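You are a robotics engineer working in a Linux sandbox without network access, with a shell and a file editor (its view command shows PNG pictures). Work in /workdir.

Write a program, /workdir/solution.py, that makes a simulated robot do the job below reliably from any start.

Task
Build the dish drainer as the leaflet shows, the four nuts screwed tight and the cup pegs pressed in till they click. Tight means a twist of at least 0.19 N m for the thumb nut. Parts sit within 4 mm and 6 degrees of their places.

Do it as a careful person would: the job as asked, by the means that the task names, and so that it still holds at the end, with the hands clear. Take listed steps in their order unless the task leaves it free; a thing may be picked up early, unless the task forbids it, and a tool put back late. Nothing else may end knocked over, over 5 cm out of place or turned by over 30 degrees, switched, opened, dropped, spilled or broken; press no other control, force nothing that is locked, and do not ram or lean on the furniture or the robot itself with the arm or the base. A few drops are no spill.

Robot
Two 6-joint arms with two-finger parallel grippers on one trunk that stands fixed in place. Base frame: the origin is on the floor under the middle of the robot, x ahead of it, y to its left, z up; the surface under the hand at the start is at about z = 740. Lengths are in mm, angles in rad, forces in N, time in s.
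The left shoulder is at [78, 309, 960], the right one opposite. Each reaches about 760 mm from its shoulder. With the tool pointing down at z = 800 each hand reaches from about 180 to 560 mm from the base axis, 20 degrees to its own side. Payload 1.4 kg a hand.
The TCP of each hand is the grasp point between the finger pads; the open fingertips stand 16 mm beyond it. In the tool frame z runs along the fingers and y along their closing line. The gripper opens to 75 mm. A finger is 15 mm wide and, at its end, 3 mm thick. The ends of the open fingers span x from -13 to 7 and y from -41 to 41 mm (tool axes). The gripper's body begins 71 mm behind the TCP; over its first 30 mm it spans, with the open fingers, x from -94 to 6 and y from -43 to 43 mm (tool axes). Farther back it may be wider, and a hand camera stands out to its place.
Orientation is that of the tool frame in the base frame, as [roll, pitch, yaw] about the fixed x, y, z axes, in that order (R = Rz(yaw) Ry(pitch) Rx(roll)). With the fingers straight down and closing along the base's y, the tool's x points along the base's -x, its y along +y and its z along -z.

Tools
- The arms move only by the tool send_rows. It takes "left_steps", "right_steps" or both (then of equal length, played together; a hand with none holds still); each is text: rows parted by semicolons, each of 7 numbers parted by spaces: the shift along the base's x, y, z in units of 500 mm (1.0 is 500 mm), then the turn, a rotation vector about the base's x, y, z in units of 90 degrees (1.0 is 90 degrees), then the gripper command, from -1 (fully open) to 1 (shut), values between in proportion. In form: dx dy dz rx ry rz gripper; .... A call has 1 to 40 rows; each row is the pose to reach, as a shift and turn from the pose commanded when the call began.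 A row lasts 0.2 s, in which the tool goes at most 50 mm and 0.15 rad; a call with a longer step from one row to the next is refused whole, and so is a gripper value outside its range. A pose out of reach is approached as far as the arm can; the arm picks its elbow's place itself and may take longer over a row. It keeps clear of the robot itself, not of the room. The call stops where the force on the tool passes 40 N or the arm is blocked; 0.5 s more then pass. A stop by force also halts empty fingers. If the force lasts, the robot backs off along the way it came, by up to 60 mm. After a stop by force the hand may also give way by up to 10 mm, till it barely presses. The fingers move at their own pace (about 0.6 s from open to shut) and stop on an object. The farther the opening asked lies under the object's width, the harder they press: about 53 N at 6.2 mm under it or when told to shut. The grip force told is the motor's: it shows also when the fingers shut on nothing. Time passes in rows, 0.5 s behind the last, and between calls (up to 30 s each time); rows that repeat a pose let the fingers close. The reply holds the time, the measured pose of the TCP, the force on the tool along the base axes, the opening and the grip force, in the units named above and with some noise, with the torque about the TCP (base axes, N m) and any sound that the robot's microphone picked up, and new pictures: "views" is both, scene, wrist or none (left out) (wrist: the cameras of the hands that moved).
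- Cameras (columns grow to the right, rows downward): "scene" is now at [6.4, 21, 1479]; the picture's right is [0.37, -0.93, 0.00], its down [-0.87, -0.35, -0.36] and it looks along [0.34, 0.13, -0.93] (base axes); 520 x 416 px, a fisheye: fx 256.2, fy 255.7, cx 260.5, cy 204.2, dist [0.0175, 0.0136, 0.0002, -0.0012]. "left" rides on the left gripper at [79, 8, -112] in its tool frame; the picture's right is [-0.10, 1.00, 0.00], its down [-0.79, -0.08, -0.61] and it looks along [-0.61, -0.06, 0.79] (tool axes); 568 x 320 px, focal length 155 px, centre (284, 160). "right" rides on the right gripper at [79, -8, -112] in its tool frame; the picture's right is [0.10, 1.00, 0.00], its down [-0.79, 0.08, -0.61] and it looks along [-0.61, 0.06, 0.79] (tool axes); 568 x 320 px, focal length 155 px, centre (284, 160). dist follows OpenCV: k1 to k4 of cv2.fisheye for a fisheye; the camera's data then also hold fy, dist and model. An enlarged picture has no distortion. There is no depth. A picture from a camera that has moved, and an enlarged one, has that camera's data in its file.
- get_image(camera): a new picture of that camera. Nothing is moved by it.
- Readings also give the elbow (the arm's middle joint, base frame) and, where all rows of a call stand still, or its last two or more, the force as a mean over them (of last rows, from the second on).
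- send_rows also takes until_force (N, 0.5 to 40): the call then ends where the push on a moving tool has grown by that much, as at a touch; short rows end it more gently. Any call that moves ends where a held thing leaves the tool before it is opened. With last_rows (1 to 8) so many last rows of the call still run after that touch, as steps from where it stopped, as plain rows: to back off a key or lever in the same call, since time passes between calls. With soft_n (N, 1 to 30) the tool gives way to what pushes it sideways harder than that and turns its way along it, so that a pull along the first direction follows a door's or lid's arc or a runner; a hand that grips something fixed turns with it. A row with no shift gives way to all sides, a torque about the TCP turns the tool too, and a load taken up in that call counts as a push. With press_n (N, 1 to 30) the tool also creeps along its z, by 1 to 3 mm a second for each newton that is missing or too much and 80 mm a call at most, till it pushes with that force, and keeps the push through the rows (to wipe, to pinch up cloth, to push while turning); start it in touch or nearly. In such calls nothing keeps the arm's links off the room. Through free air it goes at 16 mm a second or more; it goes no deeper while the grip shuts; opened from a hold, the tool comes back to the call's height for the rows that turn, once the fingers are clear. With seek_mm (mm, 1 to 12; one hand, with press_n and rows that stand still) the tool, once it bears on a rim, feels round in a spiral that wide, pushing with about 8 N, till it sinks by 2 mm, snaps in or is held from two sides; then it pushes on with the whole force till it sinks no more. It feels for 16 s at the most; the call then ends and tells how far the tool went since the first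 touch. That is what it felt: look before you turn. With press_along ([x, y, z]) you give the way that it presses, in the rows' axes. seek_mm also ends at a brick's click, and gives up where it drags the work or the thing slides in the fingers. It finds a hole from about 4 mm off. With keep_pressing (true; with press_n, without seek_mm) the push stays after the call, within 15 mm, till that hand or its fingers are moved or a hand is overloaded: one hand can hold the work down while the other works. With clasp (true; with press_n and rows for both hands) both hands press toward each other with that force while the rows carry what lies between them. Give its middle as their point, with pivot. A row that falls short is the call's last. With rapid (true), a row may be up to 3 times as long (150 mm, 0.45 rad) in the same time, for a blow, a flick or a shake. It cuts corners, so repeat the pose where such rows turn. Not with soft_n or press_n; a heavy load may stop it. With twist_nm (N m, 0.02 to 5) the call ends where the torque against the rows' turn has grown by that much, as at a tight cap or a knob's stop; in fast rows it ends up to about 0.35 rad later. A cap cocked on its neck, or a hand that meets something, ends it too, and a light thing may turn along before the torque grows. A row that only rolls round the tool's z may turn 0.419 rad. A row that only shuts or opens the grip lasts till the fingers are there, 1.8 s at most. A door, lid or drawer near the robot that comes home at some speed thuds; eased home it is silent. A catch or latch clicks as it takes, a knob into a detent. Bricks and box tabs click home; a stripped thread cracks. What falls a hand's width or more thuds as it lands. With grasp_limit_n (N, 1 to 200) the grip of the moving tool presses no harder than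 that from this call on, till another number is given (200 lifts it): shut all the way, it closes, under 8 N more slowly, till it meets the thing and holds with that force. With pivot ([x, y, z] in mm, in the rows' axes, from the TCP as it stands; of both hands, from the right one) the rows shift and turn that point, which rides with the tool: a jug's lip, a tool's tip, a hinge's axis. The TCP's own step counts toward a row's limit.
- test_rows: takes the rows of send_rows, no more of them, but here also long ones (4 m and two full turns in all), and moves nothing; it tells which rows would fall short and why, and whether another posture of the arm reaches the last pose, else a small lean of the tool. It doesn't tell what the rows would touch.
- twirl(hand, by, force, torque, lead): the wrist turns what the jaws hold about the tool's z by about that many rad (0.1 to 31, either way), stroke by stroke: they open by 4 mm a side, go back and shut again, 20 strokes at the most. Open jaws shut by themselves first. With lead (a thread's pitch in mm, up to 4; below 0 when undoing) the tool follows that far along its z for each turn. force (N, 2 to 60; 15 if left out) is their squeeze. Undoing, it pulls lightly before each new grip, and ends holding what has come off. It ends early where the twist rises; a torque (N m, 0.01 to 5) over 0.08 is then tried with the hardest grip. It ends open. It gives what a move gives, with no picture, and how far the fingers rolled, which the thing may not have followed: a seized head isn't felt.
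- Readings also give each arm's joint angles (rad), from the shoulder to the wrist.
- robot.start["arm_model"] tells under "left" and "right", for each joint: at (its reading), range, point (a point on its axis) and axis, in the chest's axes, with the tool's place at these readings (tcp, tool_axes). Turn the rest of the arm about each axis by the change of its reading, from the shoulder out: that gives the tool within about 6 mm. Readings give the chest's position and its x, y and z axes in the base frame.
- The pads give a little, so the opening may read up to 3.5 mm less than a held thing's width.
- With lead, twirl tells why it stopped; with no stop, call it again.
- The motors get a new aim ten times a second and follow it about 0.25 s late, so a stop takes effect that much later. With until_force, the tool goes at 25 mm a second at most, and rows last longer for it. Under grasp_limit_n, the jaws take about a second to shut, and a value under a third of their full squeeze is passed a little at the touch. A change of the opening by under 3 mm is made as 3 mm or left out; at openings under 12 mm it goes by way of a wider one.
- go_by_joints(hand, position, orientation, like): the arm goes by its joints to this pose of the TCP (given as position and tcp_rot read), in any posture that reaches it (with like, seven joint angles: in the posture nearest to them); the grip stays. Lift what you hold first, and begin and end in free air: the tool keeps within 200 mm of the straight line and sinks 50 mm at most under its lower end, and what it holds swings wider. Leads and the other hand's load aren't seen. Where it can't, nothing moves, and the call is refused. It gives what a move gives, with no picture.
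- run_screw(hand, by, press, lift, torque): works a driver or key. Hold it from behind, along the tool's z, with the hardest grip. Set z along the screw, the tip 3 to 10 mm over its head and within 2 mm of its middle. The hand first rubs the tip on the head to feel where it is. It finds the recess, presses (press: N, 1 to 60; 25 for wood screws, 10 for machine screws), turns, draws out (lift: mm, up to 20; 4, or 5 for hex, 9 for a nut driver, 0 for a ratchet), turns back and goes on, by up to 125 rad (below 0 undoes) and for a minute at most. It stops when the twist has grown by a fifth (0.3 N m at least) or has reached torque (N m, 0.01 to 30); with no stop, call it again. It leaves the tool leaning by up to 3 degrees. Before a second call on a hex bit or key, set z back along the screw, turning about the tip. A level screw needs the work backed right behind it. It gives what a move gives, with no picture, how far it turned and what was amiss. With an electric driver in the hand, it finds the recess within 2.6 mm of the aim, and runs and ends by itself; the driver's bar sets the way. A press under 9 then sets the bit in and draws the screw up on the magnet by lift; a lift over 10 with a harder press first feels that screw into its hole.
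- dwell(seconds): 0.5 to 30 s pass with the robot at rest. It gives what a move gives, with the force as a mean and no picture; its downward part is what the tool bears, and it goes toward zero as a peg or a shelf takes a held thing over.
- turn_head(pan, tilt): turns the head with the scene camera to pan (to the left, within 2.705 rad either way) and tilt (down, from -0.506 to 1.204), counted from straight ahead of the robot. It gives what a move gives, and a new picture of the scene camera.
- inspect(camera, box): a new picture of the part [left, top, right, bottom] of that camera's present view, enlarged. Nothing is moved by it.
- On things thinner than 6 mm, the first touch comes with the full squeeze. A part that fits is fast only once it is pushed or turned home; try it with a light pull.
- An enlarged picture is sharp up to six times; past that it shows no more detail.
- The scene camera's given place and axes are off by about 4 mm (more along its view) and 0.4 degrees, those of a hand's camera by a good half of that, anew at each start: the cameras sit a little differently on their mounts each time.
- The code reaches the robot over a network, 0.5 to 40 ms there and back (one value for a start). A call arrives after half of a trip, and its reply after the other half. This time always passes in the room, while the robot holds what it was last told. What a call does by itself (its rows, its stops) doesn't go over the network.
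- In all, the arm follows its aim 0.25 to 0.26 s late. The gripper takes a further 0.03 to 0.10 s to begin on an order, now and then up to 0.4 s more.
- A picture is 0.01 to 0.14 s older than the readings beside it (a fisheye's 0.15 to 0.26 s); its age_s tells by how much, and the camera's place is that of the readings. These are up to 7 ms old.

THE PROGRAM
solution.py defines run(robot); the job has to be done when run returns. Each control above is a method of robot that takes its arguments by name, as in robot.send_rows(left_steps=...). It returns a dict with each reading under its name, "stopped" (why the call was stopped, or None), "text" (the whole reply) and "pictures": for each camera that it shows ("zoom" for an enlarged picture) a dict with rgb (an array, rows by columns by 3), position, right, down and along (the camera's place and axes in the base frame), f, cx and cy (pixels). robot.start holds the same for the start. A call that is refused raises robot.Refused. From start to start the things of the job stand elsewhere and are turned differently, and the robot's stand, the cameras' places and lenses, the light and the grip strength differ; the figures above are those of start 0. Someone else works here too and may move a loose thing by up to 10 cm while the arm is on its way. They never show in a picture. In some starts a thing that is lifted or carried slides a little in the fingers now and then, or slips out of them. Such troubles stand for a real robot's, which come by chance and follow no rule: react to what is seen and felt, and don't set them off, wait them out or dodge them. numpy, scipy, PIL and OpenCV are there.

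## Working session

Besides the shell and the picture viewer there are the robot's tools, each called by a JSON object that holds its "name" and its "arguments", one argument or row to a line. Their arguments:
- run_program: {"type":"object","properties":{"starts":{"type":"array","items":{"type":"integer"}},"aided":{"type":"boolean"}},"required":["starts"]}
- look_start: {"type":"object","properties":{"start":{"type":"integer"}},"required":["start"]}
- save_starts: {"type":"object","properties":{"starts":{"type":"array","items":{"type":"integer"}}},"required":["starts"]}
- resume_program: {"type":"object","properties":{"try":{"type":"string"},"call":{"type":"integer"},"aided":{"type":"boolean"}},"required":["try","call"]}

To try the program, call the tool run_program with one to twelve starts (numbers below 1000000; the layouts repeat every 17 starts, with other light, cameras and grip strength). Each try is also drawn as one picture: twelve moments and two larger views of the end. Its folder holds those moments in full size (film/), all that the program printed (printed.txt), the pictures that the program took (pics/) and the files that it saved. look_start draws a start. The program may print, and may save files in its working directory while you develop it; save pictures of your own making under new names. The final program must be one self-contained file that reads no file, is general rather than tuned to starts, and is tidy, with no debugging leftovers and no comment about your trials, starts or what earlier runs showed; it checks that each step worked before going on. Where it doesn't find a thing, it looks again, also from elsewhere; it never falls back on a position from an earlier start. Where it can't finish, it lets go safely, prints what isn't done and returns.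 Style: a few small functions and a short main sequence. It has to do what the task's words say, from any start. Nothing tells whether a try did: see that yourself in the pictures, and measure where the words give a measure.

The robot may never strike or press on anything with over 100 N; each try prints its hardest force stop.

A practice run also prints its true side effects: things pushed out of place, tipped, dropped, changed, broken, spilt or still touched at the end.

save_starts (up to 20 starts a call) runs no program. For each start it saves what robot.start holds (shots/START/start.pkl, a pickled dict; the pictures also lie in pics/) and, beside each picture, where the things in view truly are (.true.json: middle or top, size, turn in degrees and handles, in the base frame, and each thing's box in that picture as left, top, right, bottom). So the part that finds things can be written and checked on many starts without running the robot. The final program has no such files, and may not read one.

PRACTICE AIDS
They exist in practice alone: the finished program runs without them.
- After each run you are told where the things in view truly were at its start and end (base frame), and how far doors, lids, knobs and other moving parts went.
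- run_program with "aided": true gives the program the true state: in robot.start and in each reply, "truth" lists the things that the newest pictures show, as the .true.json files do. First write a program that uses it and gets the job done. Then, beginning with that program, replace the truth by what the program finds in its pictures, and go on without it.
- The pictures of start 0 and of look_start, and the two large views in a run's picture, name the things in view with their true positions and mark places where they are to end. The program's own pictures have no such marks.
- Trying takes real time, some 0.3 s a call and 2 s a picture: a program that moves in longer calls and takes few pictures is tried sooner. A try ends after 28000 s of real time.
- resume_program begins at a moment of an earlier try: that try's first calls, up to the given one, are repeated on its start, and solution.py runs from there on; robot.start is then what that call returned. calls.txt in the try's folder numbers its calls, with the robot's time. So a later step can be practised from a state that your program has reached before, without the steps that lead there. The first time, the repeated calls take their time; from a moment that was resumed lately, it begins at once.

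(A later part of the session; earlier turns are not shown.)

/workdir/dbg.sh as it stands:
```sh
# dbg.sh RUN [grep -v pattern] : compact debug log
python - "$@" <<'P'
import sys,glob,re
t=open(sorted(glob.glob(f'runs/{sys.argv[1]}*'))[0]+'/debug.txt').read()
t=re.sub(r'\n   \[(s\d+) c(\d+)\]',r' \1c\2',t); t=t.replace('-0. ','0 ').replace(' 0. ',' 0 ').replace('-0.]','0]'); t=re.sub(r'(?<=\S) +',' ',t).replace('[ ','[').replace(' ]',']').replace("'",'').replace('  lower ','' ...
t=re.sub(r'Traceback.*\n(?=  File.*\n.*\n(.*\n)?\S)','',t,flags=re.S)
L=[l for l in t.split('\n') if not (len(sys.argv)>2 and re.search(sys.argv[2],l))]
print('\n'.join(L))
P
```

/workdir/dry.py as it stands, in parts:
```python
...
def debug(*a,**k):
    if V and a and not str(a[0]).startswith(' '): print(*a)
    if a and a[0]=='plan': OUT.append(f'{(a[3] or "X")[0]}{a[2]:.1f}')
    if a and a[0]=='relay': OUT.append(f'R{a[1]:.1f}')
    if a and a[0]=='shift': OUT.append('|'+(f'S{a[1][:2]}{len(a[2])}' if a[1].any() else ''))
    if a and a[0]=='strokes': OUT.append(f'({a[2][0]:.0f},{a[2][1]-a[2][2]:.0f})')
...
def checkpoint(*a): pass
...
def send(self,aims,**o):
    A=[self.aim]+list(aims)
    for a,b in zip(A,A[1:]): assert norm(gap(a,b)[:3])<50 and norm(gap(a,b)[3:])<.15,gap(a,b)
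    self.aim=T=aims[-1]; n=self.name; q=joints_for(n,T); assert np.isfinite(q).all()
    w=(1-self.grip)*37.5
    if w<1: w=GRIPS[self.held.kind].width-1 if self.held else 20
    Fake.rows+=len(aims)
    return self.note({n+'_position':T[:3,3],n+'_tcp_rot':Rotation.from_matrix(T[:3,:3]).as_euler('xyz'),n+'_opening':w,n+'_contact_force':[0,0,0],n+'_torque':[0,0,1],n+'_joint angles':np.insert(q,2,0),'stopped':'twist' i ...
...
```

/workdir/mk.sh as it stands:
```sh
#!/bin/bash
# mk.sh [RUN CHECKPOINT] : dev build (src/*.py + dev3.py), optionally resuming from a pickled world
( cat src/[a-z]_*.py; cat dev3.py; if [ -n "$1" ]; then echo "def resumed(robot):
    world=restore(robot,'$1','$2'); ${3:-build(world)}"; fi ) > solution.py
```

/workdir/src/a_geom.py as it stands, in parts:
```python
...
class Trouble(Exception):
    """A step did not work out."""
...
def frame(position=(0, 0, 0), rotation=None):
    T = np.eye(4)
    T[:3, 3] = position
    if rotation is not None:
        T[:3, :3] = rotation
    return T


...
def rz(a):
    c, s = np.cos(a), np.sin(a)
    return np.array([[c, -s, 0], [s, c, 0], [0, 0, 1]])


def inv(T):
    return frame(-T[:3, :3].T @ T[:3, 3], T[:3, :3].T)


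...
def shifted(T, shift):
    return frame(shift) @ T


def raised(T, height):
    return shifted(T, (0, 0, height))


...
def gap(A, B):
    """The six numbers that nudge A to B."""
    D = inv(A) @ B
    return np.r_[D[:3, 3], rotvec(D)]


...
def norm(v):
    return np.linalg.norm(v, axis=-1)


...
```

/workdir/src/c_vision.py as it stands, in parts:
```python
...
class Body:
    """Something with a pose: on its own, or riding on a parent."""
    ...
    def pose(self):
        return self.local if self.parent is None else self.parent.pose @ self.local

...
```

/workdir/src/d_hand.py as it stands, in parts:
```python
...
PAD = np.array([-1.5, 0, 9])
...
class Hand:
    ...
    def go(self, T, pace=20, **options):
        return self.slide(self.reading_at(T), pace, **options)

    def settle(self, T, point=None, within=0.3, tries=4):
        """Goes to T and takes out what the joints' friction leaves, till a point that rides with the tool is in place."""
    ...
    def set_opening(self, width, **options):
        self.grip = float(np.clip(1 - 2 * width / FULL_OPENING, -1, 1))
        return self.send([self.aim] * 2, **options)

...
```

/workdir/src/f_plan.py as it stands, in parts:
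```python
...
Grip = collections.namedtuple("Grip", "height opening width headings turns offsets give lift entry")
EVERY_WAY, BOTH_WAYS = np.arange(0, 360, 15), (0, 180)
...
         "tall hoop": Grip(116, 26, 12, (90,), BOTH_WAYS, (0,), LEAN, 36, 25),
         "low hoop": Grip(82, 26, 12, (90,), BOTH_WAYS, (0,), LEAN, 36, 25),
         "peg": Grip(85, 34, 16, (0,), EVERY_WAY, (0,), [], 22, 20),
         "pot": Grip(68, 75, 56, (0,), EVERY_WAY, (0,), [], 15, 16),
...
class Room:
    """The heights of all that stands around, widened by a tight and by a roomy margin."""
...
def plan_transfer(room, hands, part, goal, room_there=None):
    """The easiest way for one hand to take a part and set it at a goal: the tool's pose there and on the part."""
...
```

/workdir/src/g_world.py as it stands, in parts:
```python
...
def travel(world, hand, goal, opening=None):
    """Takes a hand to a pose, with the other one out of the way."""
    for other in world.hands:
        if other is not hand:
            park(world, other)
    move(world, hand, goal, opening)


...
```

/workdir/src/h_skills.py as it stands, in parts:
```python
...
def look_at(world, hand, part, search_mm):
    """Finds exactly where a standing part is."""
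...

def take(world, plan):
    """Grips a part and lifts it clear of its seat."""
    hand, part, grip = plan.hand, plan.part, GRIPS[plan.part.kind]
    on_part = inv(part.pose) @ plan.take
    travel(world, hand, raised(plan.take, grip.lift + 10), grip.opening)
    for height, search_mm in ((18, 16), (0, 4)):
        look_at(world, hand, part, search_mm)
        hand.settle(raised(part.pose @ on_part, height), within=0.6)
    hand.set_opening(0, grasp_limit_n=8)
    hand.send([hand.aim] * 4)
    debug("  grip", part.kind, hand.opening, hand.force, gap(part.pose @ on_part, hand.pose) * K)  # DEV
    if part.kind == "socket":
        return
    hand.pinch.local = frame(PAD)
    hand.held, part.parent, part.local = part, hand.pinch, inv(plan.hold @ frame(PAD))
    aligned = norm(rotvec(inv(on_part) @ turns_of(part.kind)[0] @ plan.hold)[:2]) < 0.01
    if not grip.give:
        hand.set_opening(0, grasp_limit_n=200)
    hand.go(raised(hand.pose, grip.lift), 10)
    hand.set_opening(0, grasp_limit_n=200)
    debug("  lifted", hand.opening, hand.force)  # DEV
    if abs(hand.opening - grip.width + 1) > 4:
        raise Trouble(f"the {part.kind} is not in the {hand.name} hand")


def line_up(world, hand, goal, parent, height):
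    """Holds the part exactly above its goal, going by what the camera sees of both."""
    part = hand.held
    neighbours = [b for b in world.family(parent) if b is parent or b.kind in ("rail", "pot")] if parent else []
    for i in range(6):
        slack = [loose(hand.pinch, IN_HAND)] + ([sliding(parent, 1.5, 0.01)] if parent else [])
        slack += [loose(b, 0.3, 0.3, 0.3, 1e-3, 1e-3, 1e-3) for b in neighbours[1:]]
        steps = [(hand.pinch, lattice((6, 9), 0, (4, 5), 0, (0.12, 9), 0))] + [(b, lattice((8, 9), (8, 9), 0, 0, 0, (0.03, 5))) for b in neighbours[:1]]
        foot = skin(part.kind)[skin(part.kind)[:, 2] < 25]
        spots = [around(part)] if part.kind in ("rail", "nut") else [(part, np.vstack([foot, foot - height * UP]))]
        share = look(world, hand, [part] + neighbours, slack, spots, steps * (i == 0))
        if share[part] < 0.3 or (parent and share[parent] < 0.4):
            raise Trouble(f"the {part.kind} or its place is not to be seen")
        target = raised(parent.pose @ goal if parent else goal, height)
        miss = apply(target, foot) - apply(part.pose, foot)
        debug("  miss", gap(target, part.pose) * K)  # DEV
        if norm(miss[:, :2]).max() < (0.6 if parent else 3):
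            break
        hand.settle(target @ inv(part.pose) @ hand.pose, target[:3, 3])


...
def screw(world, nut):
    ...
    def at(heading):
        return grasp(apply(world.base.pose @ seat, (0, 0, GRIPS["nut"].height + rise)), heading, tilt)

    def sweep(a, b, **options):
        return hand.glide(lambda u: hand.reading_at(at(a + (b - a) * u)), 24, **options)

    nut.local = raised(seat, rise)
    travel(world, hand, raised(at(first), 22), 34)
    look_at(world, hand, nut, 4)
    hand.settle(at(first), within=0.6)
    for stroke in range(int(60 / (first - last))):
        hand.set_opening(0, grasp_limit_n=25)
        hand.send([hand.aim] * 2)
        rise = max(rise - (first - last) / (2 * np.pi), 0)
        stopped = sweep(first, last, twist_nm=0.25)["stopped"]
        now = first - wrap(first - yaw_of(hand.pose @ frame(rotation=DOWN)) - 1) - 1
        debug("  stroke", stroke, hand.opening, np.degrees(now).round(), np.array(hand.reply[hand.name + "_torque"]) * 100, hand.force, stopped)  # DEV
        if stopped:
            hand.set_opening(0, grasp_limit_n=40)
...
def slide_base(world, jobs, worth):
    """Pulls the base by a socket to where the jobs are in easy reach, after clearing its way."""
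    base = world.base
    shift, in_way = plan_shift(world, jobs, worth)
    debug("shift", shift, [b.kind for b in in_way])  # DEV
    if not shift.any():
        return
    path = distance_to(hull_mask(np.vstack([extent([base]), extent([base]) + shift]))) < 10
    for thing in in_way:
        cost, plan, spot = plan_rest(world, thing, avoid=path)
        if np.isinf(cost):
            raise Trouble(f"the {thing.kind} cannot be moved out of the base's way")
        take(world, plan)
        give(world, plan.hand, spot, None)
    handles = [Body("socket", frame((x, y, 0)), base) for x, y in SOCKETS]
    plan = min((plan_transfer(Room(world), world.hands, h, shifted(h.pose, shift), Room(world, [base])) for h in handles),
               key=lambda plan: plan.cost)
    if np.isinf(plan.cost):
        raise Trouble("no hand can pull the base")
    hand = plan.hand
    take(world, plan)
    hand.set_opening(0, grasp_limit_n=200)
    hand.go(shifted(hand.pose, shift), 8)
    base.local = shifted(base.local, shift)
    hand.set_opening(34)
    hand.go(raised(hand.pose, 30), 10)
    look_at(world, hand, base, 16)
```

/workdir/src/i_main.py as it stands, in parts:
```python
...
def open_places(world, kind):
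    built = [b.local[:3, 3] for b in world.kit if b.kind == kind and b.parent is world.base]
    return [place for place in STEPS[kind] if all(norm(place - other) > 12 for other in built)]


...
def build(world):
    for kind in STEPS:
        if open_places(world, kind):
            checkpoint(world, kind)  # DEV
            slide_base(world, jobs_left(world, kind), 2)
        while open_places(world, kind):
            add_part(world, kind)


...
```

```bash
cd /workdir && cat src/f_plan.py dry.py dryall.sh sh.py; ls runs | tail -8; bash dbg.sh 026 | head -70
```

```text
# ---------------------------------------------------------------- planning

Grip = collections.namedtuple("Grip", "height opening width headings turns offsets give lift entry")
EVERY_WAY, BOTH_WAYS = np.arange(0, 360, 15), (0, 180)
LEAN = [(0, a, 0) for a in (10, -10, 18, -18, 26, -26)]
TWIST = [(0, 0, a) for a in (15, -15, 30, -30)]
# Where the pads take each part, how far it lines itself up between them, and the heights that clear its seats.
GRIPS = {"rail": Grip(11, 36, 24, (0,), BOTH_WAYS, (0, 25, -25, 50, -50), [], 15, 37),
         "nut": Grip(9.5, 38, 25, (0,), EVERY_WAY, (0,), [], 15, 17),
         "tall hoop": Grip(116, 26, 12, (90,), BOTH_WAYS, (0,), LEAN, 36, 25),
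         "low hoop": Grip(82, 26, 12, (90,), BOTH_WAYS, (0,), LEAN, 36, 25),
         "peg": Grip(85, 34, 16, (0,), EVERY_WAY, (0,), [], 22, 20),
         "pot": Grip(68, 75, 56, (0,), EVERY_WAY, (0,), [], 15, 16),
         "divider": Grip(85, 40, 12, (0, 90), BOTH_WAYS, (0,), TWIST, 15, 84),
         "socket": Grip(19, 40, 22, EVERY_WAY, (0,), (0,), [], 25, 25)}
TILTS = np.radians([-20, -10, 0, 10, 20, 28, 35, 42, 48, 53, 58, 63])
Transfer = collections.namedtuple("Transfer", "cost hand part take hold")


@functools.lru_cache(None)
def skin(kind):
    """Points all over a shape's surface."""
    points = []
    for solid in SHAPES[kind]:
        low, high = solid.corners.min(0), solid.corners.max(0)
        grid = corners(*[np.linspace(a + 0.1, b - 0.1, int((b - a) / 9) + 2) for a, b in zip(low, high)])
        depth = (grid @ solid.planes[:, :3].T + solid.planes[:, 3]).max(1)
        points += [grid[(depth < 0) & (depth > -5)]] + [np.linspace(a, b, int(norm(b - a) / 8) + 2) for a, b in solid.ends]
    points = np.vstack(points)
    return points[np.unique(np.round(points / 4), axis=0, return_index=True)[1]]


def hand_skin(opening):
    return np.vstack([skin("finger+") + (0, opening / 2, 0), skin("finger-") - (0, opening / 2, 0), skin("palm")])


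def grasp(point, heading, tilt):
    """The tool's pose that has a point between the pads."""
    return tool_pose(point, heading, tilt) @ frame(-PAD)


def map_pixels(points):
    return (MAP_CORNER - points[:, :2])[:, ::-1] / CELL


def hull_mask(points):
    mask = np.zeros(MAP_SIZE, np.uint8)
    fill(mask, map_pixels(points), 1)
    return mask > 0


class Room:
    """The heights of all that stands around, widened by a tight and by a roomy margin."""

    def __init__(self, world, without=()):
        heights = world.clutter.copy()
        solids = [apply(body.pose, solid.corners) for body in world.standing(without) for solid in body.solids if solid.bulk]
        for points in sorted(solids, key=lambda points: points[:, 2].max()):
            fill(heights, map_pixels(points), float(points[:, 2].max()))
        self.heights = np.maximum(heights, world.clutter)
        self.tight, self.roomy = [cv2.dilate(self.heights, cv2.getStructuringElement(cv2.MORPH_ELLIPSE, (k, k))) for k in (3, 13)]

    def clearance(self, poses, points, roomy=False):
        """How high the lowest of some points, which ride on the poses, stays above things."""
        p = points @ np.swapaxes(poses[..., :3, :3], -1, -2) + poses[..., None, :3, 3]
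        return (p[..., 2] - (self.roomy if roomy else self.tight)[cells_of(p)]).min(-1)

    def cost(self, hand, poses, opening, lift):
        """How awkward it is for a hand to come down by the lift to each pose; infinite if it cannot."""
        cost = np.maximum(strain(hand.joints_to(poses)), strain(hand.joints_to(raised(poses, lift))))
        fine, points = np.isfinite(cost), hand_skin(opening)
        tight, roomy = self.clearance(poses[fine], points), self.clearance(poses[fine], points[points[:, 2] < -15], True)
        cost[fine] += np.where(tight < -0.5, np.inf, np.clip(1 - roomy / 10, 0, 1.5))
        return cost


def tilt_cost(tilt):
    return (np.maximum(abs(tilt), -1.5 * tilt) / 0.6) ** 2


def turns_of(kind):
    return np.array([frame(rotation=rz(a)) for a in np.radians(GRIPS[kind].turns)])


def plan_transfer(room, hands, part, goal, room_there=None):
    """The easiest way for one hand to take a part and set it at a goal: the tool's pose there and on the part."""
    grip, best = GRIPS[part.kind], Transfer(np.inf, None, part, None, None)
    ways = list(itertools.product(np.radians(grip.headings), TILTS, grip.offsets))
    holds = np.array([grasp((x, 0, grip.height), heading, tilt) for heading, tilt, x in ways])
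    variants = turns_of(part.kind) @ holds[:, None]
    gives = np.radians([(0, 0, 0)] + grip.give)
    takes = part.pose @ np.array([turned(np.eye(4), v, grip.height * UP) for v in gives]) @ variants[:, :, None]
    way_cost = np.array([tilt_cost(tilt) + (x / 45) ** 2 for _, tilt, x in ways])
    entry = grip.entry if goal[2, 3] > TABLE_Z + 1 else 15
    for hand in hands:
        take = (room.cost(hand, takes, grip.opening, grip.lift) + (norm(gives) / 0.3) ** 2).reshape(len(ways), -1)
        cost = way_cost + take.min(1) + (room_there or room).cost(hand, goal @ variants, grip.width + 6, entry).min(1)
        i = cost.argmin()
        if cost[i] < best.cost:
            best = Transfer(cost[i], hand, part, takes[i].reshape(-1, 4, 4)[take[i].argmin()], holds[i])
    return best


def plan_rest(world, part, goal=None, avoid=None):
    """A free place on the table to set a part down: out of a mask's way, or on the way to a goal."""
    room, here = Room(world, [part]), part.pose
    taken = (room.heights > TABLE_Z) | ~world.table | (avoid if avoid is not None else False)
    space = distance_to(taken)[::10, ::10].ravel()
    spots = MAP[::10, ::10].reshape(-1, 3)
    reach = [norm((spots - shoulder(hand))[:, :2]) for hand in SIDE]
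    mine = reach[int(here[1, 3] < 0)]
    other = mine if goal is None else reach[int(goal[1, 3] < 0)]
    rank = (np.maximum(mine - 430, 0) + np.maximum(other - 430, 0)) / 40 + np.maximum(60 - space, 0) / 20 + norm(spots - part.place) / 400
    rank[(space < min(GRIPS[part.kind].width, 30) + 5) | (norm(spots - part.place) < 30)] = np.inf
    best = (np.inf, None, None)
    for _ in range(14):
        i = rank.argmin()
        if np.isinf(rank[i]):
            break
        for yaw in {yaw_of(here), yaw_of(here if goal is None or part.kind in ROUND else goal)}:
            spot = on_table(*spots[i, :2], yaw)
            if room.clearance(spot, skin(part.kind), True) < -1:
                continue
            first = plan_transfer(room, world.hands, part, spot)
            cost = first.cost + rank[i] / 2
            if goal is not None and cost < best[0]:
                cost += plan_transfer(room, world.hands, Body(part.kind, spot), goal).cost
            best = min(best, (cost, first, spot), key=lambda option: option[0])
        rank[norm(spots - spots[i]) < 45] = np.inf
    return best


def plan_shift(world, jobs, worth):
    """Where to slide the base so that jobs (hands, point on the base, weight) come within easy reach.
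    Returns the shift and the small things that lie in its way."""
    base, small = world.base, [b for b in world.standing() if b.parent is None and b.kind in ("nut", "pot", "divider")]
    shifts = corners(np.arange(-220, 31, 10), np.arange(-200, 201, 10), [0])
    cost = np.where(norm(shifts) > 0, worth + norm(shifts) / 150, 0)
    for hands, point, weight in jobs:
        reach = np.min([norm((apply(base.pose, point) + shifts - shoulder(hand))[:, :2]) for hand in hands], 0)
        cost += weight * (np.maximum(reach - 450, 0) / 50) ** 2
    edge = skin("base")[skin("base")[:, 2] == RIM_TOP] * (1.03, 1.04, 1)
    edge = apply(base.pose, edge[::2])
    path = shifts[:, None] * np.linspace(0, 1, 12)[:, None]
    fixed = Room(world, [base] + small).heights > TABLE_Z
    rails = np.any([hull_mask(extent([b])) for b in world.standing([base]) if b.kind == "rail"] + [fixed & False], 0)
    outside = (distance_to(world.table) > 35) | (MAP[..., 0] < 215)
    for mask, where in ((fixed, path), (distance_to(rails) < 14, path[:, [0, -1]]), (outside, path[:, [0, -1]])):
        touching = mask[cells_of(edge + where[:, :, None])].sum(-1)
        cost[(touching > touching[:, :1]).any(1)] = np.inf
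    in_way = {}
    for thing in small:
        beside = np.maximum(abs(apply(inv(base.pose), thing.place - path)[..., :2]) - (150, 110), 0)
        in_way[thing] = (norm(beside).min(1) < norm(skin(thing.kind)[:, :2]).max() + 12) & (norm(shifts) > 0)
        cost += 1.5 * in_way[thing]
    i = cost.argmin()
    return shifts[i], [thing for thing in small if in_way[thing][i]]


def plan_strokes(room, hands, nut):
    """The hand, its tilt and the range of headings for turning a nut clockwise."""
    headings, best = np.radians(np.arange(360, -360, -6)), (np.inf, None, 0, 0, 0)
    for hand, tilt in itertools.product(hands, TILTS[TILTS > -0.1]):
        poses = np.array([grasp(nut + GRIPS["nut"].height * UP, heading, tilt) for heading in headings[:60]])
        cost = np.tile(room.cost(hand, poses, 34, 25), 2)
        for steps in range(6, 27, 2):
            worst = np.lib.stride_tricks.sliding_window_view(cost, steps + 1).max(1)
            i = worst.argmin()
            if worst[i] + tilt_cost(tilt) + 30 / steps < best[0]:
                best = (worst[i] + tilt_cost(tilt) + 30 / steps, hand, tilt, headings[i], headings[i + steps])
    return best


def exits(room, hand, T, points):
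    """Postures with room around them that lie in a straight, rising line from a pose; and the length of each line."""
    inward, found = unit((shoulder(hand.name) - T[:3, 3]) * (1, 1, 0)), []
    for height, back in [(0, 0), *itertools.product((20, 45, 75, 110, 150, 200), (0, 0.4, 1))]:
        poses = np.array([shifted(T, u * (UP + back * inward)) for u in np.linspace(0, height, height // 8 + 1)])
        postures, clear = hand.joints_to(poses), room.clearance(poses, points)
        if (not height or np.isfinite(strain(postures[1:], 0.02)).all()) and clear.min() >= min(clear[0], 2) \
                and room.clearance(poses[-1], points, True) > 12:
            found.append((postures[-1], height * (1 + back) / 2))
    return found


def plan_route(room, hand, goal, opening):
    """Joint postures that lead the hand, and what it holds, from above where it is to above a goal."""
    points = hand_skin(opening)
    if hand.held:
        points = np.vstack([points, apply(inv(hand.pose) @ hand.held.pose, skin(hand.held.kind))])
    starts, ends = exits(room, hand, hand.pose, points), exits(room, hand, goal, points)
    draws = np.random.default_rng(0).uniform((220, -150, 830, -2.6, -0.1), (520, 480, 1100, 2.6, 0.6), (300, 5))
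    poses = np.array([tool_pose(draw[:3] * (1, SIDE[hand.name], 1), *draw[3:]) for draw in draws])
    poses = poses[np.isfinite(strain(hand.joints_to(poses)))]
    stops = np.array([q for q, _ in ends + starts] + list(hand.joints_to(poses[room.clearance(poses, points, True) > 20])))
    length = norm((stops[:, None] - stops) * (400, 350, 300, 200, 200, 130)) + 40
    to_go = (length[:, :len(ends)] + [extra for _, extra in ends]).min(1, initial=np.inf)
    to_go[:len(ends)] = [extra for _, extra in ends]
    queue, reached = sorted((extra + to_go[i], extra, [i]) for i, (_, extra) in enumerate(starts, len(ends))), set()
    for _ in range(6000):
        if not queue or not ends:
            break
        _, so_far, path = heapq.heappop(queue)
        if path[-1] in reached:
            continue
        if len(path) > 1:
            leg = np.linspace(*stops[path[-2:]], int(length[path[-2], path[-1]] / 16))[1:-1]
            if any(room.clearance(hand.true_pose(q), points, True) < 12 for q in [*leg[2::4], *leg]):
                continue
        if path[-1] < len(ends):
            return stops[path]
        reached.add(path[-1])
        for i, step in enumerate(length[path[-1]]):
            if i not in reached:
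                heapq.heappush(queue, (so_far + step + to_go[i], so_far + step, path + [i]))
    raise Trouble(f"the {hand.name} hand finds no free way to {goal[:3, 3].round()}")


import sys,time,traceback
exec(open('lib.py').read())
D=pickle.load(open('v/surveys.pkl','rb')); START=load('021')[0][2]; K=np.ones(6); OUT=[]
V='-v' in sys.argv
def debug(*a,**k):
    if V and a and not str(a[0]).startswith(' '): print(*a)
    if a and a[0]=='plan': OUT.append(f'{(a[3] or "X")[0]}{a[2]:.1f}')
    if a and a[0]=='relay': OUT.append(f'R{a[1]:.1f}')
    if a and a[0]=='shift': OUT.append('|'+(f'S{a[1][:2]}{len(a[2])}' if a[1].any() else ''))
    if a and a[0]=='strokes': OUT.append(f'({a[2][0]:.0f},{a[2][1]-a[2][2]:.0f})')
def snap(*a): pass
def checkpoint(*a): pass
class Fake:
    start=START
def send(self,aims,**o):
    A=[self.aim]+list(aims)
    for a,b in zip(A,A[1:]): assert norm(gap(a,b)[:3])<50 and norm(gap(a,b)[3:])<.15,gap(a,b)
    self.aim=T=aims[-1]; n=self.name; q=joints_for(n,T); assert np.isfinite(q).all()
    w=(1-self.grip)*37.5
    if w<1: w=GRIPS[self.held.kind].width-1 if self.held else 20
    Fake.rows+=len(aims)
    return self.note({n+'_position':T[:3,3],n+'_tcp_rot':Rotation.from_matrix(T[:3,:3]).as_euler('xyz'),n+'_opening':w,n+'_contact_force':[0,0,0],n+'_torque':[0,0,1],n+'_joint angles':np.insert(q,2,0),'stopped':'twist' if 'twist_nm' in o else None,'text':'sound click'})
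Hand.send=send
def look(world,hand,traced,*a): return {b:1 for b in traced}
def survey(world):
    for h in world.hands: park(world,h)
    for b,T in zip(world.kit,D[L][0]): b.local=T
    world.lost=set(); world.clutter=D[L][1]; world.table=hull_mask(extent(world.kit))
def calibrate_camera(*a): pass
def calibrate_arm(world,hand):
    for p in viewpoints(world,hand,world.base.place,7,(160,220)): travel(world,hand,p)
def lower(hand,floor,*a):
    hand.go(raised(hand.pose,floor-hand.held.place[2])); return 0
for L in [int(a) for a in sys.argv[1:] if a!='-v'] or range(17):
    OUT.clear(); Fake.rows=0; t=time.time()
    try: run(Fake())
    except Exception as e: OUT.append('FAIL '+str(e)+' @'+'>'.join(f.name for f in traceback.extract_tb(e.__traceback__)[2:]))
    print(L,f'{time.time()-t:.0f}s {Fake.rows*.2:.0f}s',*OUT,flush=True)
export OMP_NUM_THREADS=1; (python dry.py 0 1 2 3 4 5 6 7 8 > /tmp/o1 & python dry.py 9 10 11 12 13 14 15 16 >/tmp/o2; wait; cat /tmp/o1 /tmp/o2)
import sys,glob,cv2,numpy as np
# sh.py RUN n n n  -> v/a.png (stack of snaps), -g gamma, -z only zoom panels
a=[x for x in sys.argv[2:] if x[0]!='-']; d=sorted(glob.glob(f'runs/{sys.argv[1]}*'))[0]; P=[]
for n in a:
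    im=cv2.imread(f'{d}/s{int(n):03d}.jpg')
    ps=[im] if im.shape[0]!=320 else [im[:,i:i+568] for i in range(0,im.shape[1],568)]
    P+=ps[-1:] if '-z' in sys.argv else ps
if '-g' in sys.argv: P=[(255*(p/255.)**.55).astype(np.uint8) for p in P]
h=max(p.shape[0] for p in P); w=max(p.shape[1] for p in P); c=2 if len(P)<=4 or w>600 or ('-z' not in sys.argv) else 3
M=np.zeros((h*((len(P)+c-1)//c),w*c,3),np.uint8)
for k,p in enumerate(P): M[k//c*h:k//c*h+p.shape[0],k%c*w:k%c*w+p.shape[1]]=p
cv2.imwrite('v/a.png',M)
023_start29
023_start30
023_start33
024_start12
025_start12
026_start12
027_start12
027_start3
CHECKPOINT rail 98
shift [-130. 10. 0.] [nut, nut, nut]
  look {nut: 0.7} wrist:[-0.2 -0.4 -0.5 6.2 -2.2 -1.7] nut:[-0.1 2.6 0 0 0 0] s0c102
  look {nut: 0.78} wrist:[0 0.1 -0.4 -1.4 0.8 0.6] nut:[0.8 -0.7 0 0 0 0] s1c106
  grip nut 33.2 [-0.6 -0.4 14.6] [0 0.7 -1.1 0.4 -6.1 -1.9]
  lifted 24.6 [0.6 -0.4 -1.9]
  look {nut: 0.75} wrist:[0. 0 0. 0 0. 0.] pinch:[1.5 -0.1 1.7 0.5 7.1 -0.3] s2c120
  miss [-1. 0.3 1.1 -0.5 10.1 6.1]
6.1 0 [0 -0.4 0.8] ; lower 1.2 0 [-2.4 0.2 1.7] ; lower -1.7 0 [-0.7 -1.4 1.2] ; lower -3.4 0 [-0.8 0.3 0.9] ; lower -4.5 1 [-3.2 0.3 5.1] ;
  look {nut: 0.6} wrist:[-0.8 0 -1.2 0.4 -8.4 -0.1] nut:[-2.3 -0.2 0 0 0 0] s3c131
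  look {nut: 0.61} wrist:[-0.2 -0.3 -0.5 5.7 -1.8 -1.4] nut:[-1.6 2.4 0 0 0 0] s4c136
  look {nut: 0.6} wrist:[0 -0.2 -0.1 3. 0.3 -0.7] nut:[-0.1 1.2 0 0 0 0] s5c139
  grip nut 25.4 [0.2 0.3 0.3] [0 0 -0.5 2.9 1.2 1.4]
  lifted 24.8 [0.4 -0.3 -1.2]
  look {nut: 0.6} wrist:[0. 0 0. 0 0. 0.] pinch:[-0.2 0.1 -0.2 -0.1 -0.3 0.2] s6c151
  miss [0.3 0 3.7 1.7 -2.1 4.8]
9.5 0 [-0.2 -0.8 1.2] ; lower 5.0 0 [0.2 -0.4 1.3] ; lower 0.1 0 [0.2 -0.8 1.5] ; lower -2.5 1 [-2.7 -0.4 6.9] ;
  look {nut: 0.59} wrist:[-0.2 0 -0.5 0.3 -1. 0.1] nut:[-1.1 0.2 0 0 0 0] s7c161
  look {nut: 0.62} wrist:[-0.1 -0.4 -0.2 8.7 -1.8 -1.1] nut:[-1.2 3.2 0 0 0 0] s8c166
  look {nut: 0.64} wrist:[0 -0.1 -0.2 2.3 0.5 0] nut:[-0.2 0.4 0 0 0 0] s9c171
  grip nut 24.8 [-0.5 -1. 1.7] [0 0.4 -0.4 -0.6 -0.6 -3.3]
  lifted 24.3 [0.7 0.6 -2.2]
  look {nut: 0.6} wrist:[0. 0 0. 0 0. 0.] pinch:[-0.1 -0.1 0.7 -0.1 1.8 0] s10c183
  miss [-1. 0 3.7 -0.6 -1.4 3.5]
9.1 0 [-4.1 0.4 1.5] ; lower 4.2 0 [-3.1 0.9 0.5] ; lower 0.1 0 [-1. -0.1 0.9] ; lower -3.5 0 [-3.8 0.8 0.3] ; lower -5.0 0 [-5. 1.4 2.8] ; lower -5.7 1 [-3.6 0.6 7.7] ;
  look {nut: 0.55} wrist:[0 -0.1 -0.7 0.1 2.5 -0.2] nut:[-1. 0.5 0 0 0 0] s11c195
  look {base: 0.72} wrist:[0.2 0.4 0.4 -1.1 0.2 -3.2] base:[1.2 -2.9 0 0 0 -0.7] s12c203
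  look {base: 0.76} wrist:[0.1 0.2 -0.3 4.9 -0.6 -1.3] base:[0.5 -1.4 0 0 0 1.6] s13c210
  grip socket 21.9 [2.9 -1.2 -0.5] [0.4 -0.3 1.1 2.9 0.4 -0.4]
  look {base: 0.07} wrist:[0.7 -0.5 0.5 10.9 11.6 -0.8] base:[5.2 3.6 0 0 0 2.] s14c222
  File "solution.py", line 1234, in look_at
    raise Trouble(f"the {part.kind} is not where it was")
<run_path>.Trouble: the base is not where it was
```

```bash
cd /workdir && python - <<'P'
import re
s=open('src/h_skills.py').read()
a=s.index('def take(world, plan):'); b=s.index('def line_up(')
s=s[:a]+'''def come_down(hand, pose):
    """Brings the open fingers down to a pose, or as near as they get without bearing on anything."""
    idle = hand.force[2]
    hand.settle(pose, within=0.6)
    if hand.force[2] - idle > 5:
        debug("  touch", hand.force, hand.pose[2, 3] - pose[2, 3])  # DEV
        hand.settle(raised(pose, hand.pose[2, 3] - pose[2, 3] + 3.5), within=0.6)


def close_on(world, plan):
    """Finds a part, and shuts the fingers gently on it."""
    hand, part, grip = plan.hand, plan.part, GRIPS[plan.part.kind]
    on_part = inv(part.pose) @ plan.take
    travel(world, hand, raised(plan.take, grip.lift + 10), grip.opening)
    for height, search_mm in ((18, 16), (0, 4)):
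        look_at(world, hand, part, search_mm)
        come_down(hand, raised(part.pose @ on_part, height))
    hand.set_opening(0, grasp_limit_n=8)
    hand.send([hand.aim] * 4)
    debug("  grip", part.kind, hand.opening, hand.force, gap(part.pose @ on_part, hand.pose) * K)  # DEV


def take(world, plan):
    """Grips a part and lifts it clear of its seat."""
    hand, part, grip = plan.hand, plan.part, GRIPS[plan.part.kind]
    close_on(world, plan)
    hand.pinch.local = frame(PAD)
    hand.held, part.parent, part.local = part, hand.pinch, inv(plan.hold @ frame(PAD))
    if not grip.give:
        hand.set_opening(0, grasp_limit_n=200)
    hand.go(raised(hand.pose, grip.lift), 10)
    hand.set_opening(0, grasp_limit_n=200)
    debug("  lifted", hand.opening, hand.force)  # DEV
    if abs(hand.opening - grip.width + 1) > 4:
        raise Trouble(f"the {part.kind} is not in the {hand.name} hand")


'''+s[b:]
a=s.index('    handles = [Body("socket"'); 
s=s[:a]+'''    way = shift @ base.pose[:3, :3]
    lead = way / (abs(way[:2]) / (148, 108)).max()
    handles = [Body("rim", frame((np.clip(lead[0], -125, 125), np.copysign(108, way[1]), 0)), base),
               Body("rim", frame((np.copysign(148, way[0]), np.clip(lead[1], -85, 85), 0), rz(np.pi / 2)), base)]
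    plans = [plan_transfer(Room(world), world.hands, h, shifted(h.pose, shift), Room(world, [base])) for h in handles]
    plan = min(plans, key=lambda plan: plan.cost + norm(plan.part.local[:3, 3] - lead) / 25)
    debug("pull", [p.cost for p in plans], plan.part.local[:3, 3], lead)  # DEV
    if np.isinf(plan.cost):
        raise Trouble("no hand can pull the base")
    hand = plan.hand
    close_on(world, plan)
    hand.set_opening(0, grasp_limit_n=200)
    hand.go(shifted(hand.pose, shift), 8)
    debug("  pulled", hand.force, hand.opening)  # DEV
    base.local = shifted(base.local, shift)
    hand.set_opening(20)
    hand.go(raised(hand.pose, 30), 10)
    look_at(world, hand, base, 16)
'''
s=s.replace('Pulls the base by a socket to','Pulls the base by its rim to')
s=s.replace("    hand.settle(at(first), within=0.6)\n","    come_down(hand, at(first))\n")
open('src/h_skills.py','w').write(s)
s=open('src/f_plan.py').read()
s=s.replace('"socket": Grip(19, 40, 22, EVERY_WAY, (0,), (0,), [], 25, 25)}','"rim": Grip(17.5, 20, 4, (0,), BOTH_WAYS, (0, 15, -15, 30, -30), [], 25, 25)}')
open('src/f_plan.py','w').write(s)
P
./mk.sh 025 rail
```

```text
(no output)
```

{"name": "resume_program", "arguments": {
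  "try": "025_start12",
  "call": 98,
  "aided": true
}}

```text
start 12: the program ran to its end; ended at 320 s after 123 calls; force stops 0; side effects: none; picture: runs/028_start12/film.png
truly, at the start (base frame, mm): drainer base middle [474.0, -48.0, 761.0], turned -89.0 degrees; drainer rail middle [389.0, 154.0, 750.0], turned -2.0 degrees; drainer rail middle [478.0, 240.0, 750.0], turned 1.0 degrees; tall hoop middle [512.0, -276.0, 806.0], turned -1.0 degrees; tall hoop middle [470.0, -275.0, 806.0], turned -1.0 degrees; tall hoop middle [428.0, -274.0, 806.0], turned -1.0 degrees; low hoop middle [386.0, -273.0, 788.0], turned -1.0 degrees; low hoop middle [344.0, -272.0, 788.0], turned -1.0 degrees; low hoop middle [302.0, -272.0, 788.0], turned -1.0 degrees; cutlery pot middle [351.0, -498.0, 780.0], turned 178.0 degrees; pot divider middle [429.0, -431.0, 790.0], turned 34.0 degrees; thumb nut middle [298.0, -28.0, 747.0], turned -130.0 degrees; thumb nut middle [320.0, 307.0, 747.0], turned 162.0 degrees; thumb nut middle [324.0, -83.0, 747.0], turned 24.0 degrees; thumb nut middle [275.0, -171.0, 747.0], turned 178.0 degrees; cup peg middle [458.0, 313.0, 795.0], turned -76.0 degrees
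truly, at the end (base frame, mm): drainer base middle [361.0, -35.0, 761.0], turned -87.0 degrees; drainer rail middle [389.0, 154.0, 750.0], turned -2.0 degrees; drainer rail middle [478.0, 240.0, 750.0], turned 1.0 degrees; tall hoop middle [512.0, -276.0, 806.0], turned -1.0 degrees; cutlery pot middle [351.0, -498.0, 780.0], turned 178.0 degrees; pot divider middle [429.0, -431.0, 790.0], turned 34.0 degrees; thumb nut middle [320.0, 307.0, 747.0], turned 162.0 degrees; cup peg middle [458.0, 313.0, 795.0], turned -76.0 degrees; cup peg middle [512.0, 326.0, 795.0], turned -76.0 degrees; cup peg middle [565.0, 339.0, 795.0], turned -76.0 degrees; hoop holder middle [407.0, -274.0, 757.0], turned -91.0 degrees; peg holder middle [512.0, 326.0, 750.0], turned -76.0 degrees
solution.py", line 1496, in build
    slide_base(world, jobs_left(world, kind), 2)
    ~~~~~~~~~~^^^^^^^^^^^^^^^^^^^^^^^^^^^^^^^^^^
  File "solution.py", line 1436, in slide_base
    look_at(world, hand, base, 16)
    ~~~~~~~^^^^^^^^^^^^^^^^^^^^^^^
  File "solution.py", line 1234, in look_at
    raise Trouble(f"the {part.kind} is not where it was")
<run_path>.Trouble: the base is not where it was

real time 61
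```

```bash
cd /workdir && bash dbg.sh 028 'look .nut' | tail -32; python sh.py 028 13 14
```

```text
CHECKPOINT rail 98
shift [-130. 10. 0.] [nut, nut, nut]
  touch [-4.8 -4.6 19.] 0.4224467936965084
  grip nut 25.4 [2.6 1.8 -0.4] [-2.3 0.3 -3.9 0.4 -2.8 -0.4]
  lifted 24.6 [-0.2 -0.2 -1.5]
  miss [-1.7 0.2 0.9 -0.6 17.2 -1.7]
6.4 0 [-1.5 -1.2 1.7] ; lower 1.1 0 [-0.4 -0.1 2.1] ; lower -2.5 0 [-0.6 -0.1 0.7] ; lower -3.7 1 [1.4 -1. 13.9] ;
  grip nut 25.4 [0.5 0.8 -0.2] [-0.6 0.4 0 -2.8 -2.7 -0.7]
  lifted 24.8 [1. 0.8 -1.8]
  miss [-0.5 -0.4 2.7 -0.7 -1.1 -0.3]
8.5 0 [-0.4 0.5 1.4] ; lower 4.0 0 [-0.5 -0.7 0.9] ; lower 1.0 0 [-1.4 0.1 1.6] ; lower -0.6 0 [-1.1 -0.4 1.6] ; lower -2.4 0 [-0.5 -1.3 2.9] ; lower -2.8 1 [-1.5 -0.3 6.6] ;
  grip nut 25.1 [-2.7 -2.8 1.2] [-0.7 0.9 -0.4 -0.1 5.4 1.1]
  lifted 24.3 [2.5 2.2 -1.7]
  miss [1. 0.3 1.9 -1. -0.3 1.5]
8.2 0 [-2.3 -0.2 1.5] ; lower 4.8 0 [-3.8 0 2.3] ; lower 1.2 0 [-1.9 0.3 1.4] ; lower -0.0 1 [-0.2 0 0.9] ;
pull [np.float64(0.0), np.float64(0.0)] [-9.2 -108. 0] [-9.2 -108. 0]
  look {base: 0.99} wrist:[0 -0.6 0.9 -6.1 7.3 -2.2] base:[-0.1 -4. 0 0 0 0.1] s12c204
  look {base: 1.0} wrist:[0.2 -0.2 0.2 -1.8 1. 1.2] base:[-1.4 -1.4 0 0 0 3.7] s13c208
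  grip rim 4.1 [0.2 0.1 0.1] [0.2 -0.3 -0.6 0.8 -0.5 -1.]
  pulled [5.9 2.8 0.7] 4.1
  look {base: 0.39} wrist:[0.3 0.6 1. -24.5 2.5 6.3] base:[-2.4 3.9 0 0 0 15.8] s14c221
  File "solution.py", line 1234, in look_at
    raise Trouble(f"the {part.kind} is not where it was")
<run_path>.Trouble: the base is not where it was
```

View /workdir/v/a.png

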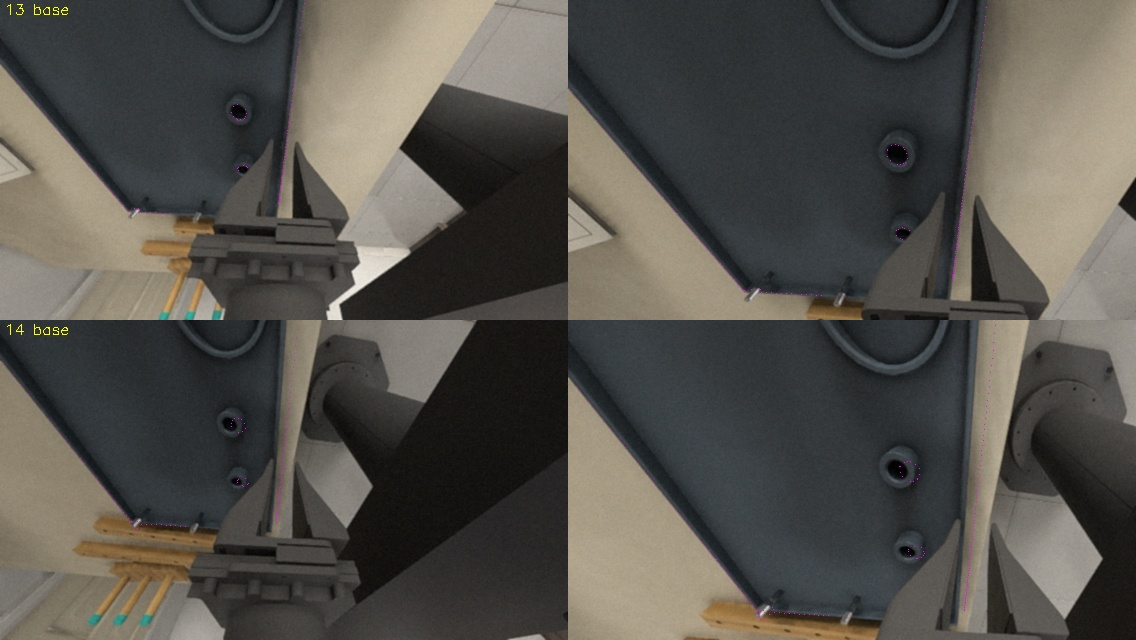

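```bash
cd /workdir && bash dbg.sh 028 | sed -n 3,12p; python sh.py 028 1 2 -g
```

```text
  look {nut: 0.7} wrist:[-0.2 -0.4 -0.5 5.8 -2.2 -1.7] nut:[-0.2 2.5 0 0 0 0] s0c102
  look {nut: 0.74} wrist:[0 0 -0.2 0 -0.1 0.2] nut:[0.1 -0.1 0 0 0 0] s1c108
  touch [-4.8 -4.6 19.] 0.4224467936965084
  grip nut 25.4 [2.6 1.8 -0.4] [-2.3 0.3 -3.9 0.4 -2.8 -0.4]
  lifted 24.6 [-0.2 -0.2 -1.5]
  look {nut: 0.7} wrist:[0. 0 0. 0 0. 0.] pinch:[2.4 0 2.2 0 16.8 0.1] s2c124
  miss [-1.7 0.2 0.9 -0.6 17.2 -1.7]
6.4 0 [-1.5 -1.2 1.7] ; lower 1.1 0 [-0.4 -0.1 2.1] ; lower -2.5 0 [-0.6 -0.1 0.7] ; lower -3.7 1 [1.4 -1. 13.9] ;
  look {nut: 0.59} wrist:[-0.6 0.1 -1.1 -0.6 -6.7 0.1] nut:[-1.5 -0.8 0 0 0 0] s3c134
  look {nut: 0.65} wrist:[-0.2 -0.4 -0.7 5.7 -1.2 -1.6] nut:[-1.6 2.6 0 0 0 0] s4c139
```

View /workdir/v/a.png

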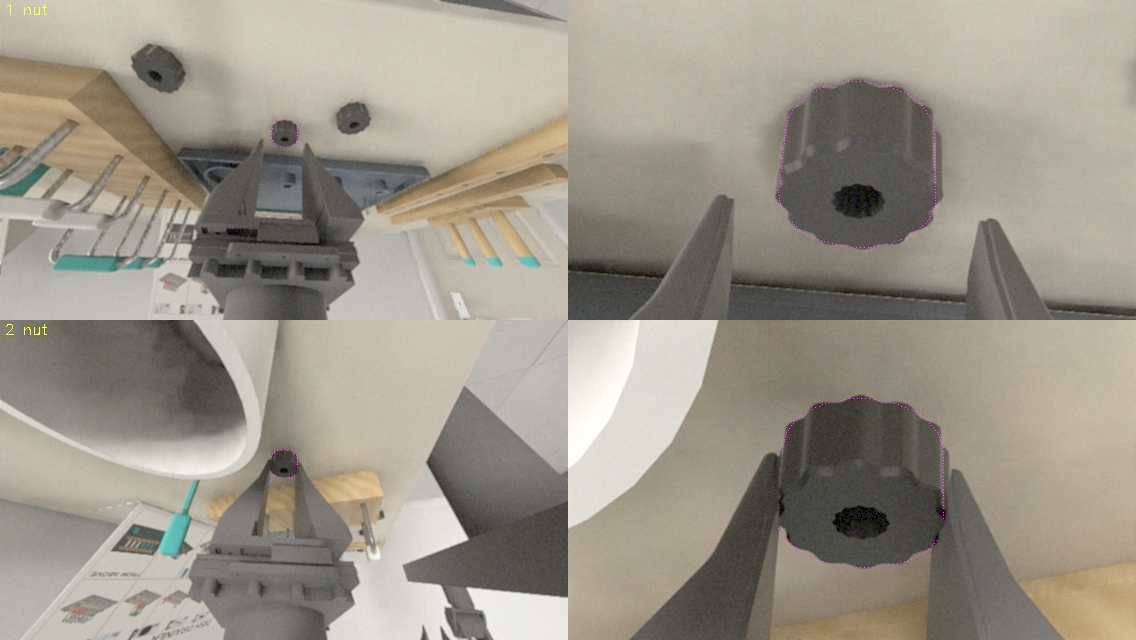

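```bash
cd /workdir && python - <<'P'
s=open('src/h_skills.py').read()
s=s.replace('''    hand.go(shifted(hand.pose, shift), 8)
    debug("  pulled", hand.force, hand.opening)  # DEV
    base.local = shifted(base.local, shift)
    hand.set_opening(20)
''','''    start = hand.pose
    hand.go(shifted(start, shift), 8)
    hand.settle(shifted(start, shift), within=3, tries=2)
    debug("  pulled", hand.force, hand.opening, hand.pose[:3, 3] - start[:3, 3])  # DEV
    base.local = shifted(base.local, (hand.pose - start)[:3, 3] * (1, 1, 0))
    hand.send([hand.read])
    hand.set_opening(20)
''')
open('src/h_skills.py','w').write(s)
s=open('src/i_main.py').read()
s=s.replace('''        while open_places(world, kind):
''','''        while open_places(world, kind):
            checkpoint(world, f"{kind}{len(open_places(world, kind))}")  # DEV
''')
open('src/i_main.py','w').write(s)
P
./mk.sh 025 rail
```

```text
(no output)
```

{"name": "resume_program", "arguments": {
  "try": "025_start12",
  "call": 98,
  "aided": true
}}

```text
start 12: the program ran to its end; ended at 520 s after 309 calls; force stops 0; side effects: drainer rail is still touched; picture: runs/029_start12/film.png
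truly, at the start (base frame, mm): drainer base middle [474.0, -48.0, 761.0], turned -89.0 degrees; drainer rail middle [389.0, 154.0, 750.0], turned -2.0 degrees; drainer rail middle [478.0, 240.0, 750.0], turned 1.0 degrees; tall hoop middle [512.0, -276.0, 806.0], turned -1.0 degrees; tall hoop middle [470.0, -275.0, 806.0], turned -1.0 degrees; tall hoop middle [428.0, -274.0, 806.0], turned -1.0 degrees; low hoop middle [386.0, -273.0, 788.0], turned -1.0 degrees; low hoop middle [344.0, -272.0, 788.0], turned -1.0 degrees; low hoop middle [302.0, -272.0, 788.0], turned -1.0 degrees; cutlery pot middle [351.0, -498.0, 780.0], turned 178.0 degrees; pot divider middle [429.0, -431.0, 790.0], turned 34.0 degrees; thumb nut middle [298.0, -28.0, 747.0], turned -130.0 degrees; thumb nut middle [320.0, 307.0, 747.0], turned 162.0 degrees; thumb nut middle [324.0, -83.0, 747.0], turned 24.0 degrees; thumb nut middle [275.0, -171.0, 747.0], turned 178.0 degrees; cup peg middle [458.0, 313.0, 795.0], turned -76.0 degrees
truly, at the end (base frame, mm): drainer base middle [359.0, -38.0, 761.0], turned -87.0 degrees; drainer rail middle [355.0, -41.0, 800.0], turned -85.0 degrees; drainer rail middle [437.0, -34.0, 759.0], turned -87.0 degrees; tall hoop middle [512.0, -276.0, 806.0], turned -1.0 degrees; tall hoop middle [470.0, -275.0, 806.0], turned -1.0 degrees; tall hoop middle [428.0, -274.0, 806.0], turned -1.0 degrees; low hoop middle [386.0, -273.0, 788.0], turned -1.0 degrees; low hoop middle [344.0, -272.0, 788.0], turned -1.0 degrees; low hoop middle [302.0, -272.0, 788.0], turned -1.0 degrees; cutlery pot middle [351.0, -498.0, 780.0], turned 178.0 degrees; pot divider middle [429.0, -431.0, 790.0], turned 34.0 degrees; thumb nut middle [462.0, -376.0, 747.0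], turned -160.0 degrees; thumb nut middle [362.0, -400.0, 747.0], turned 83.0 degrees; thumb nut middle [344.0, -354.0, 747.0], turned 58.0 degrees; cup peg middle [512.0, 326.0, 795.0], turned -76.0 degrees; cup peg middle [565.0, 339.0, 795.0], turned -76.0 degrees
90, in add_part
    give(world, plan.hand, goal, base)
    ~~~~^^^^^^^^^^^^^^^^^^^^^^^^^^^^^^
  File "solution.py", line 1343, in give
    line_up(world, hand, goal, parent, entry)
    ~~~~~~~^^^^^^^^^^^^^^^^^^^^^^^^^^^^^^^^^^
  File "solution.py", line 1286, in line_up
    raise Trouble(f"the {part.kind} or its place is not to be seen")
<run_path>.Trouble: the rail or its place is not to be seen

real time 131
```

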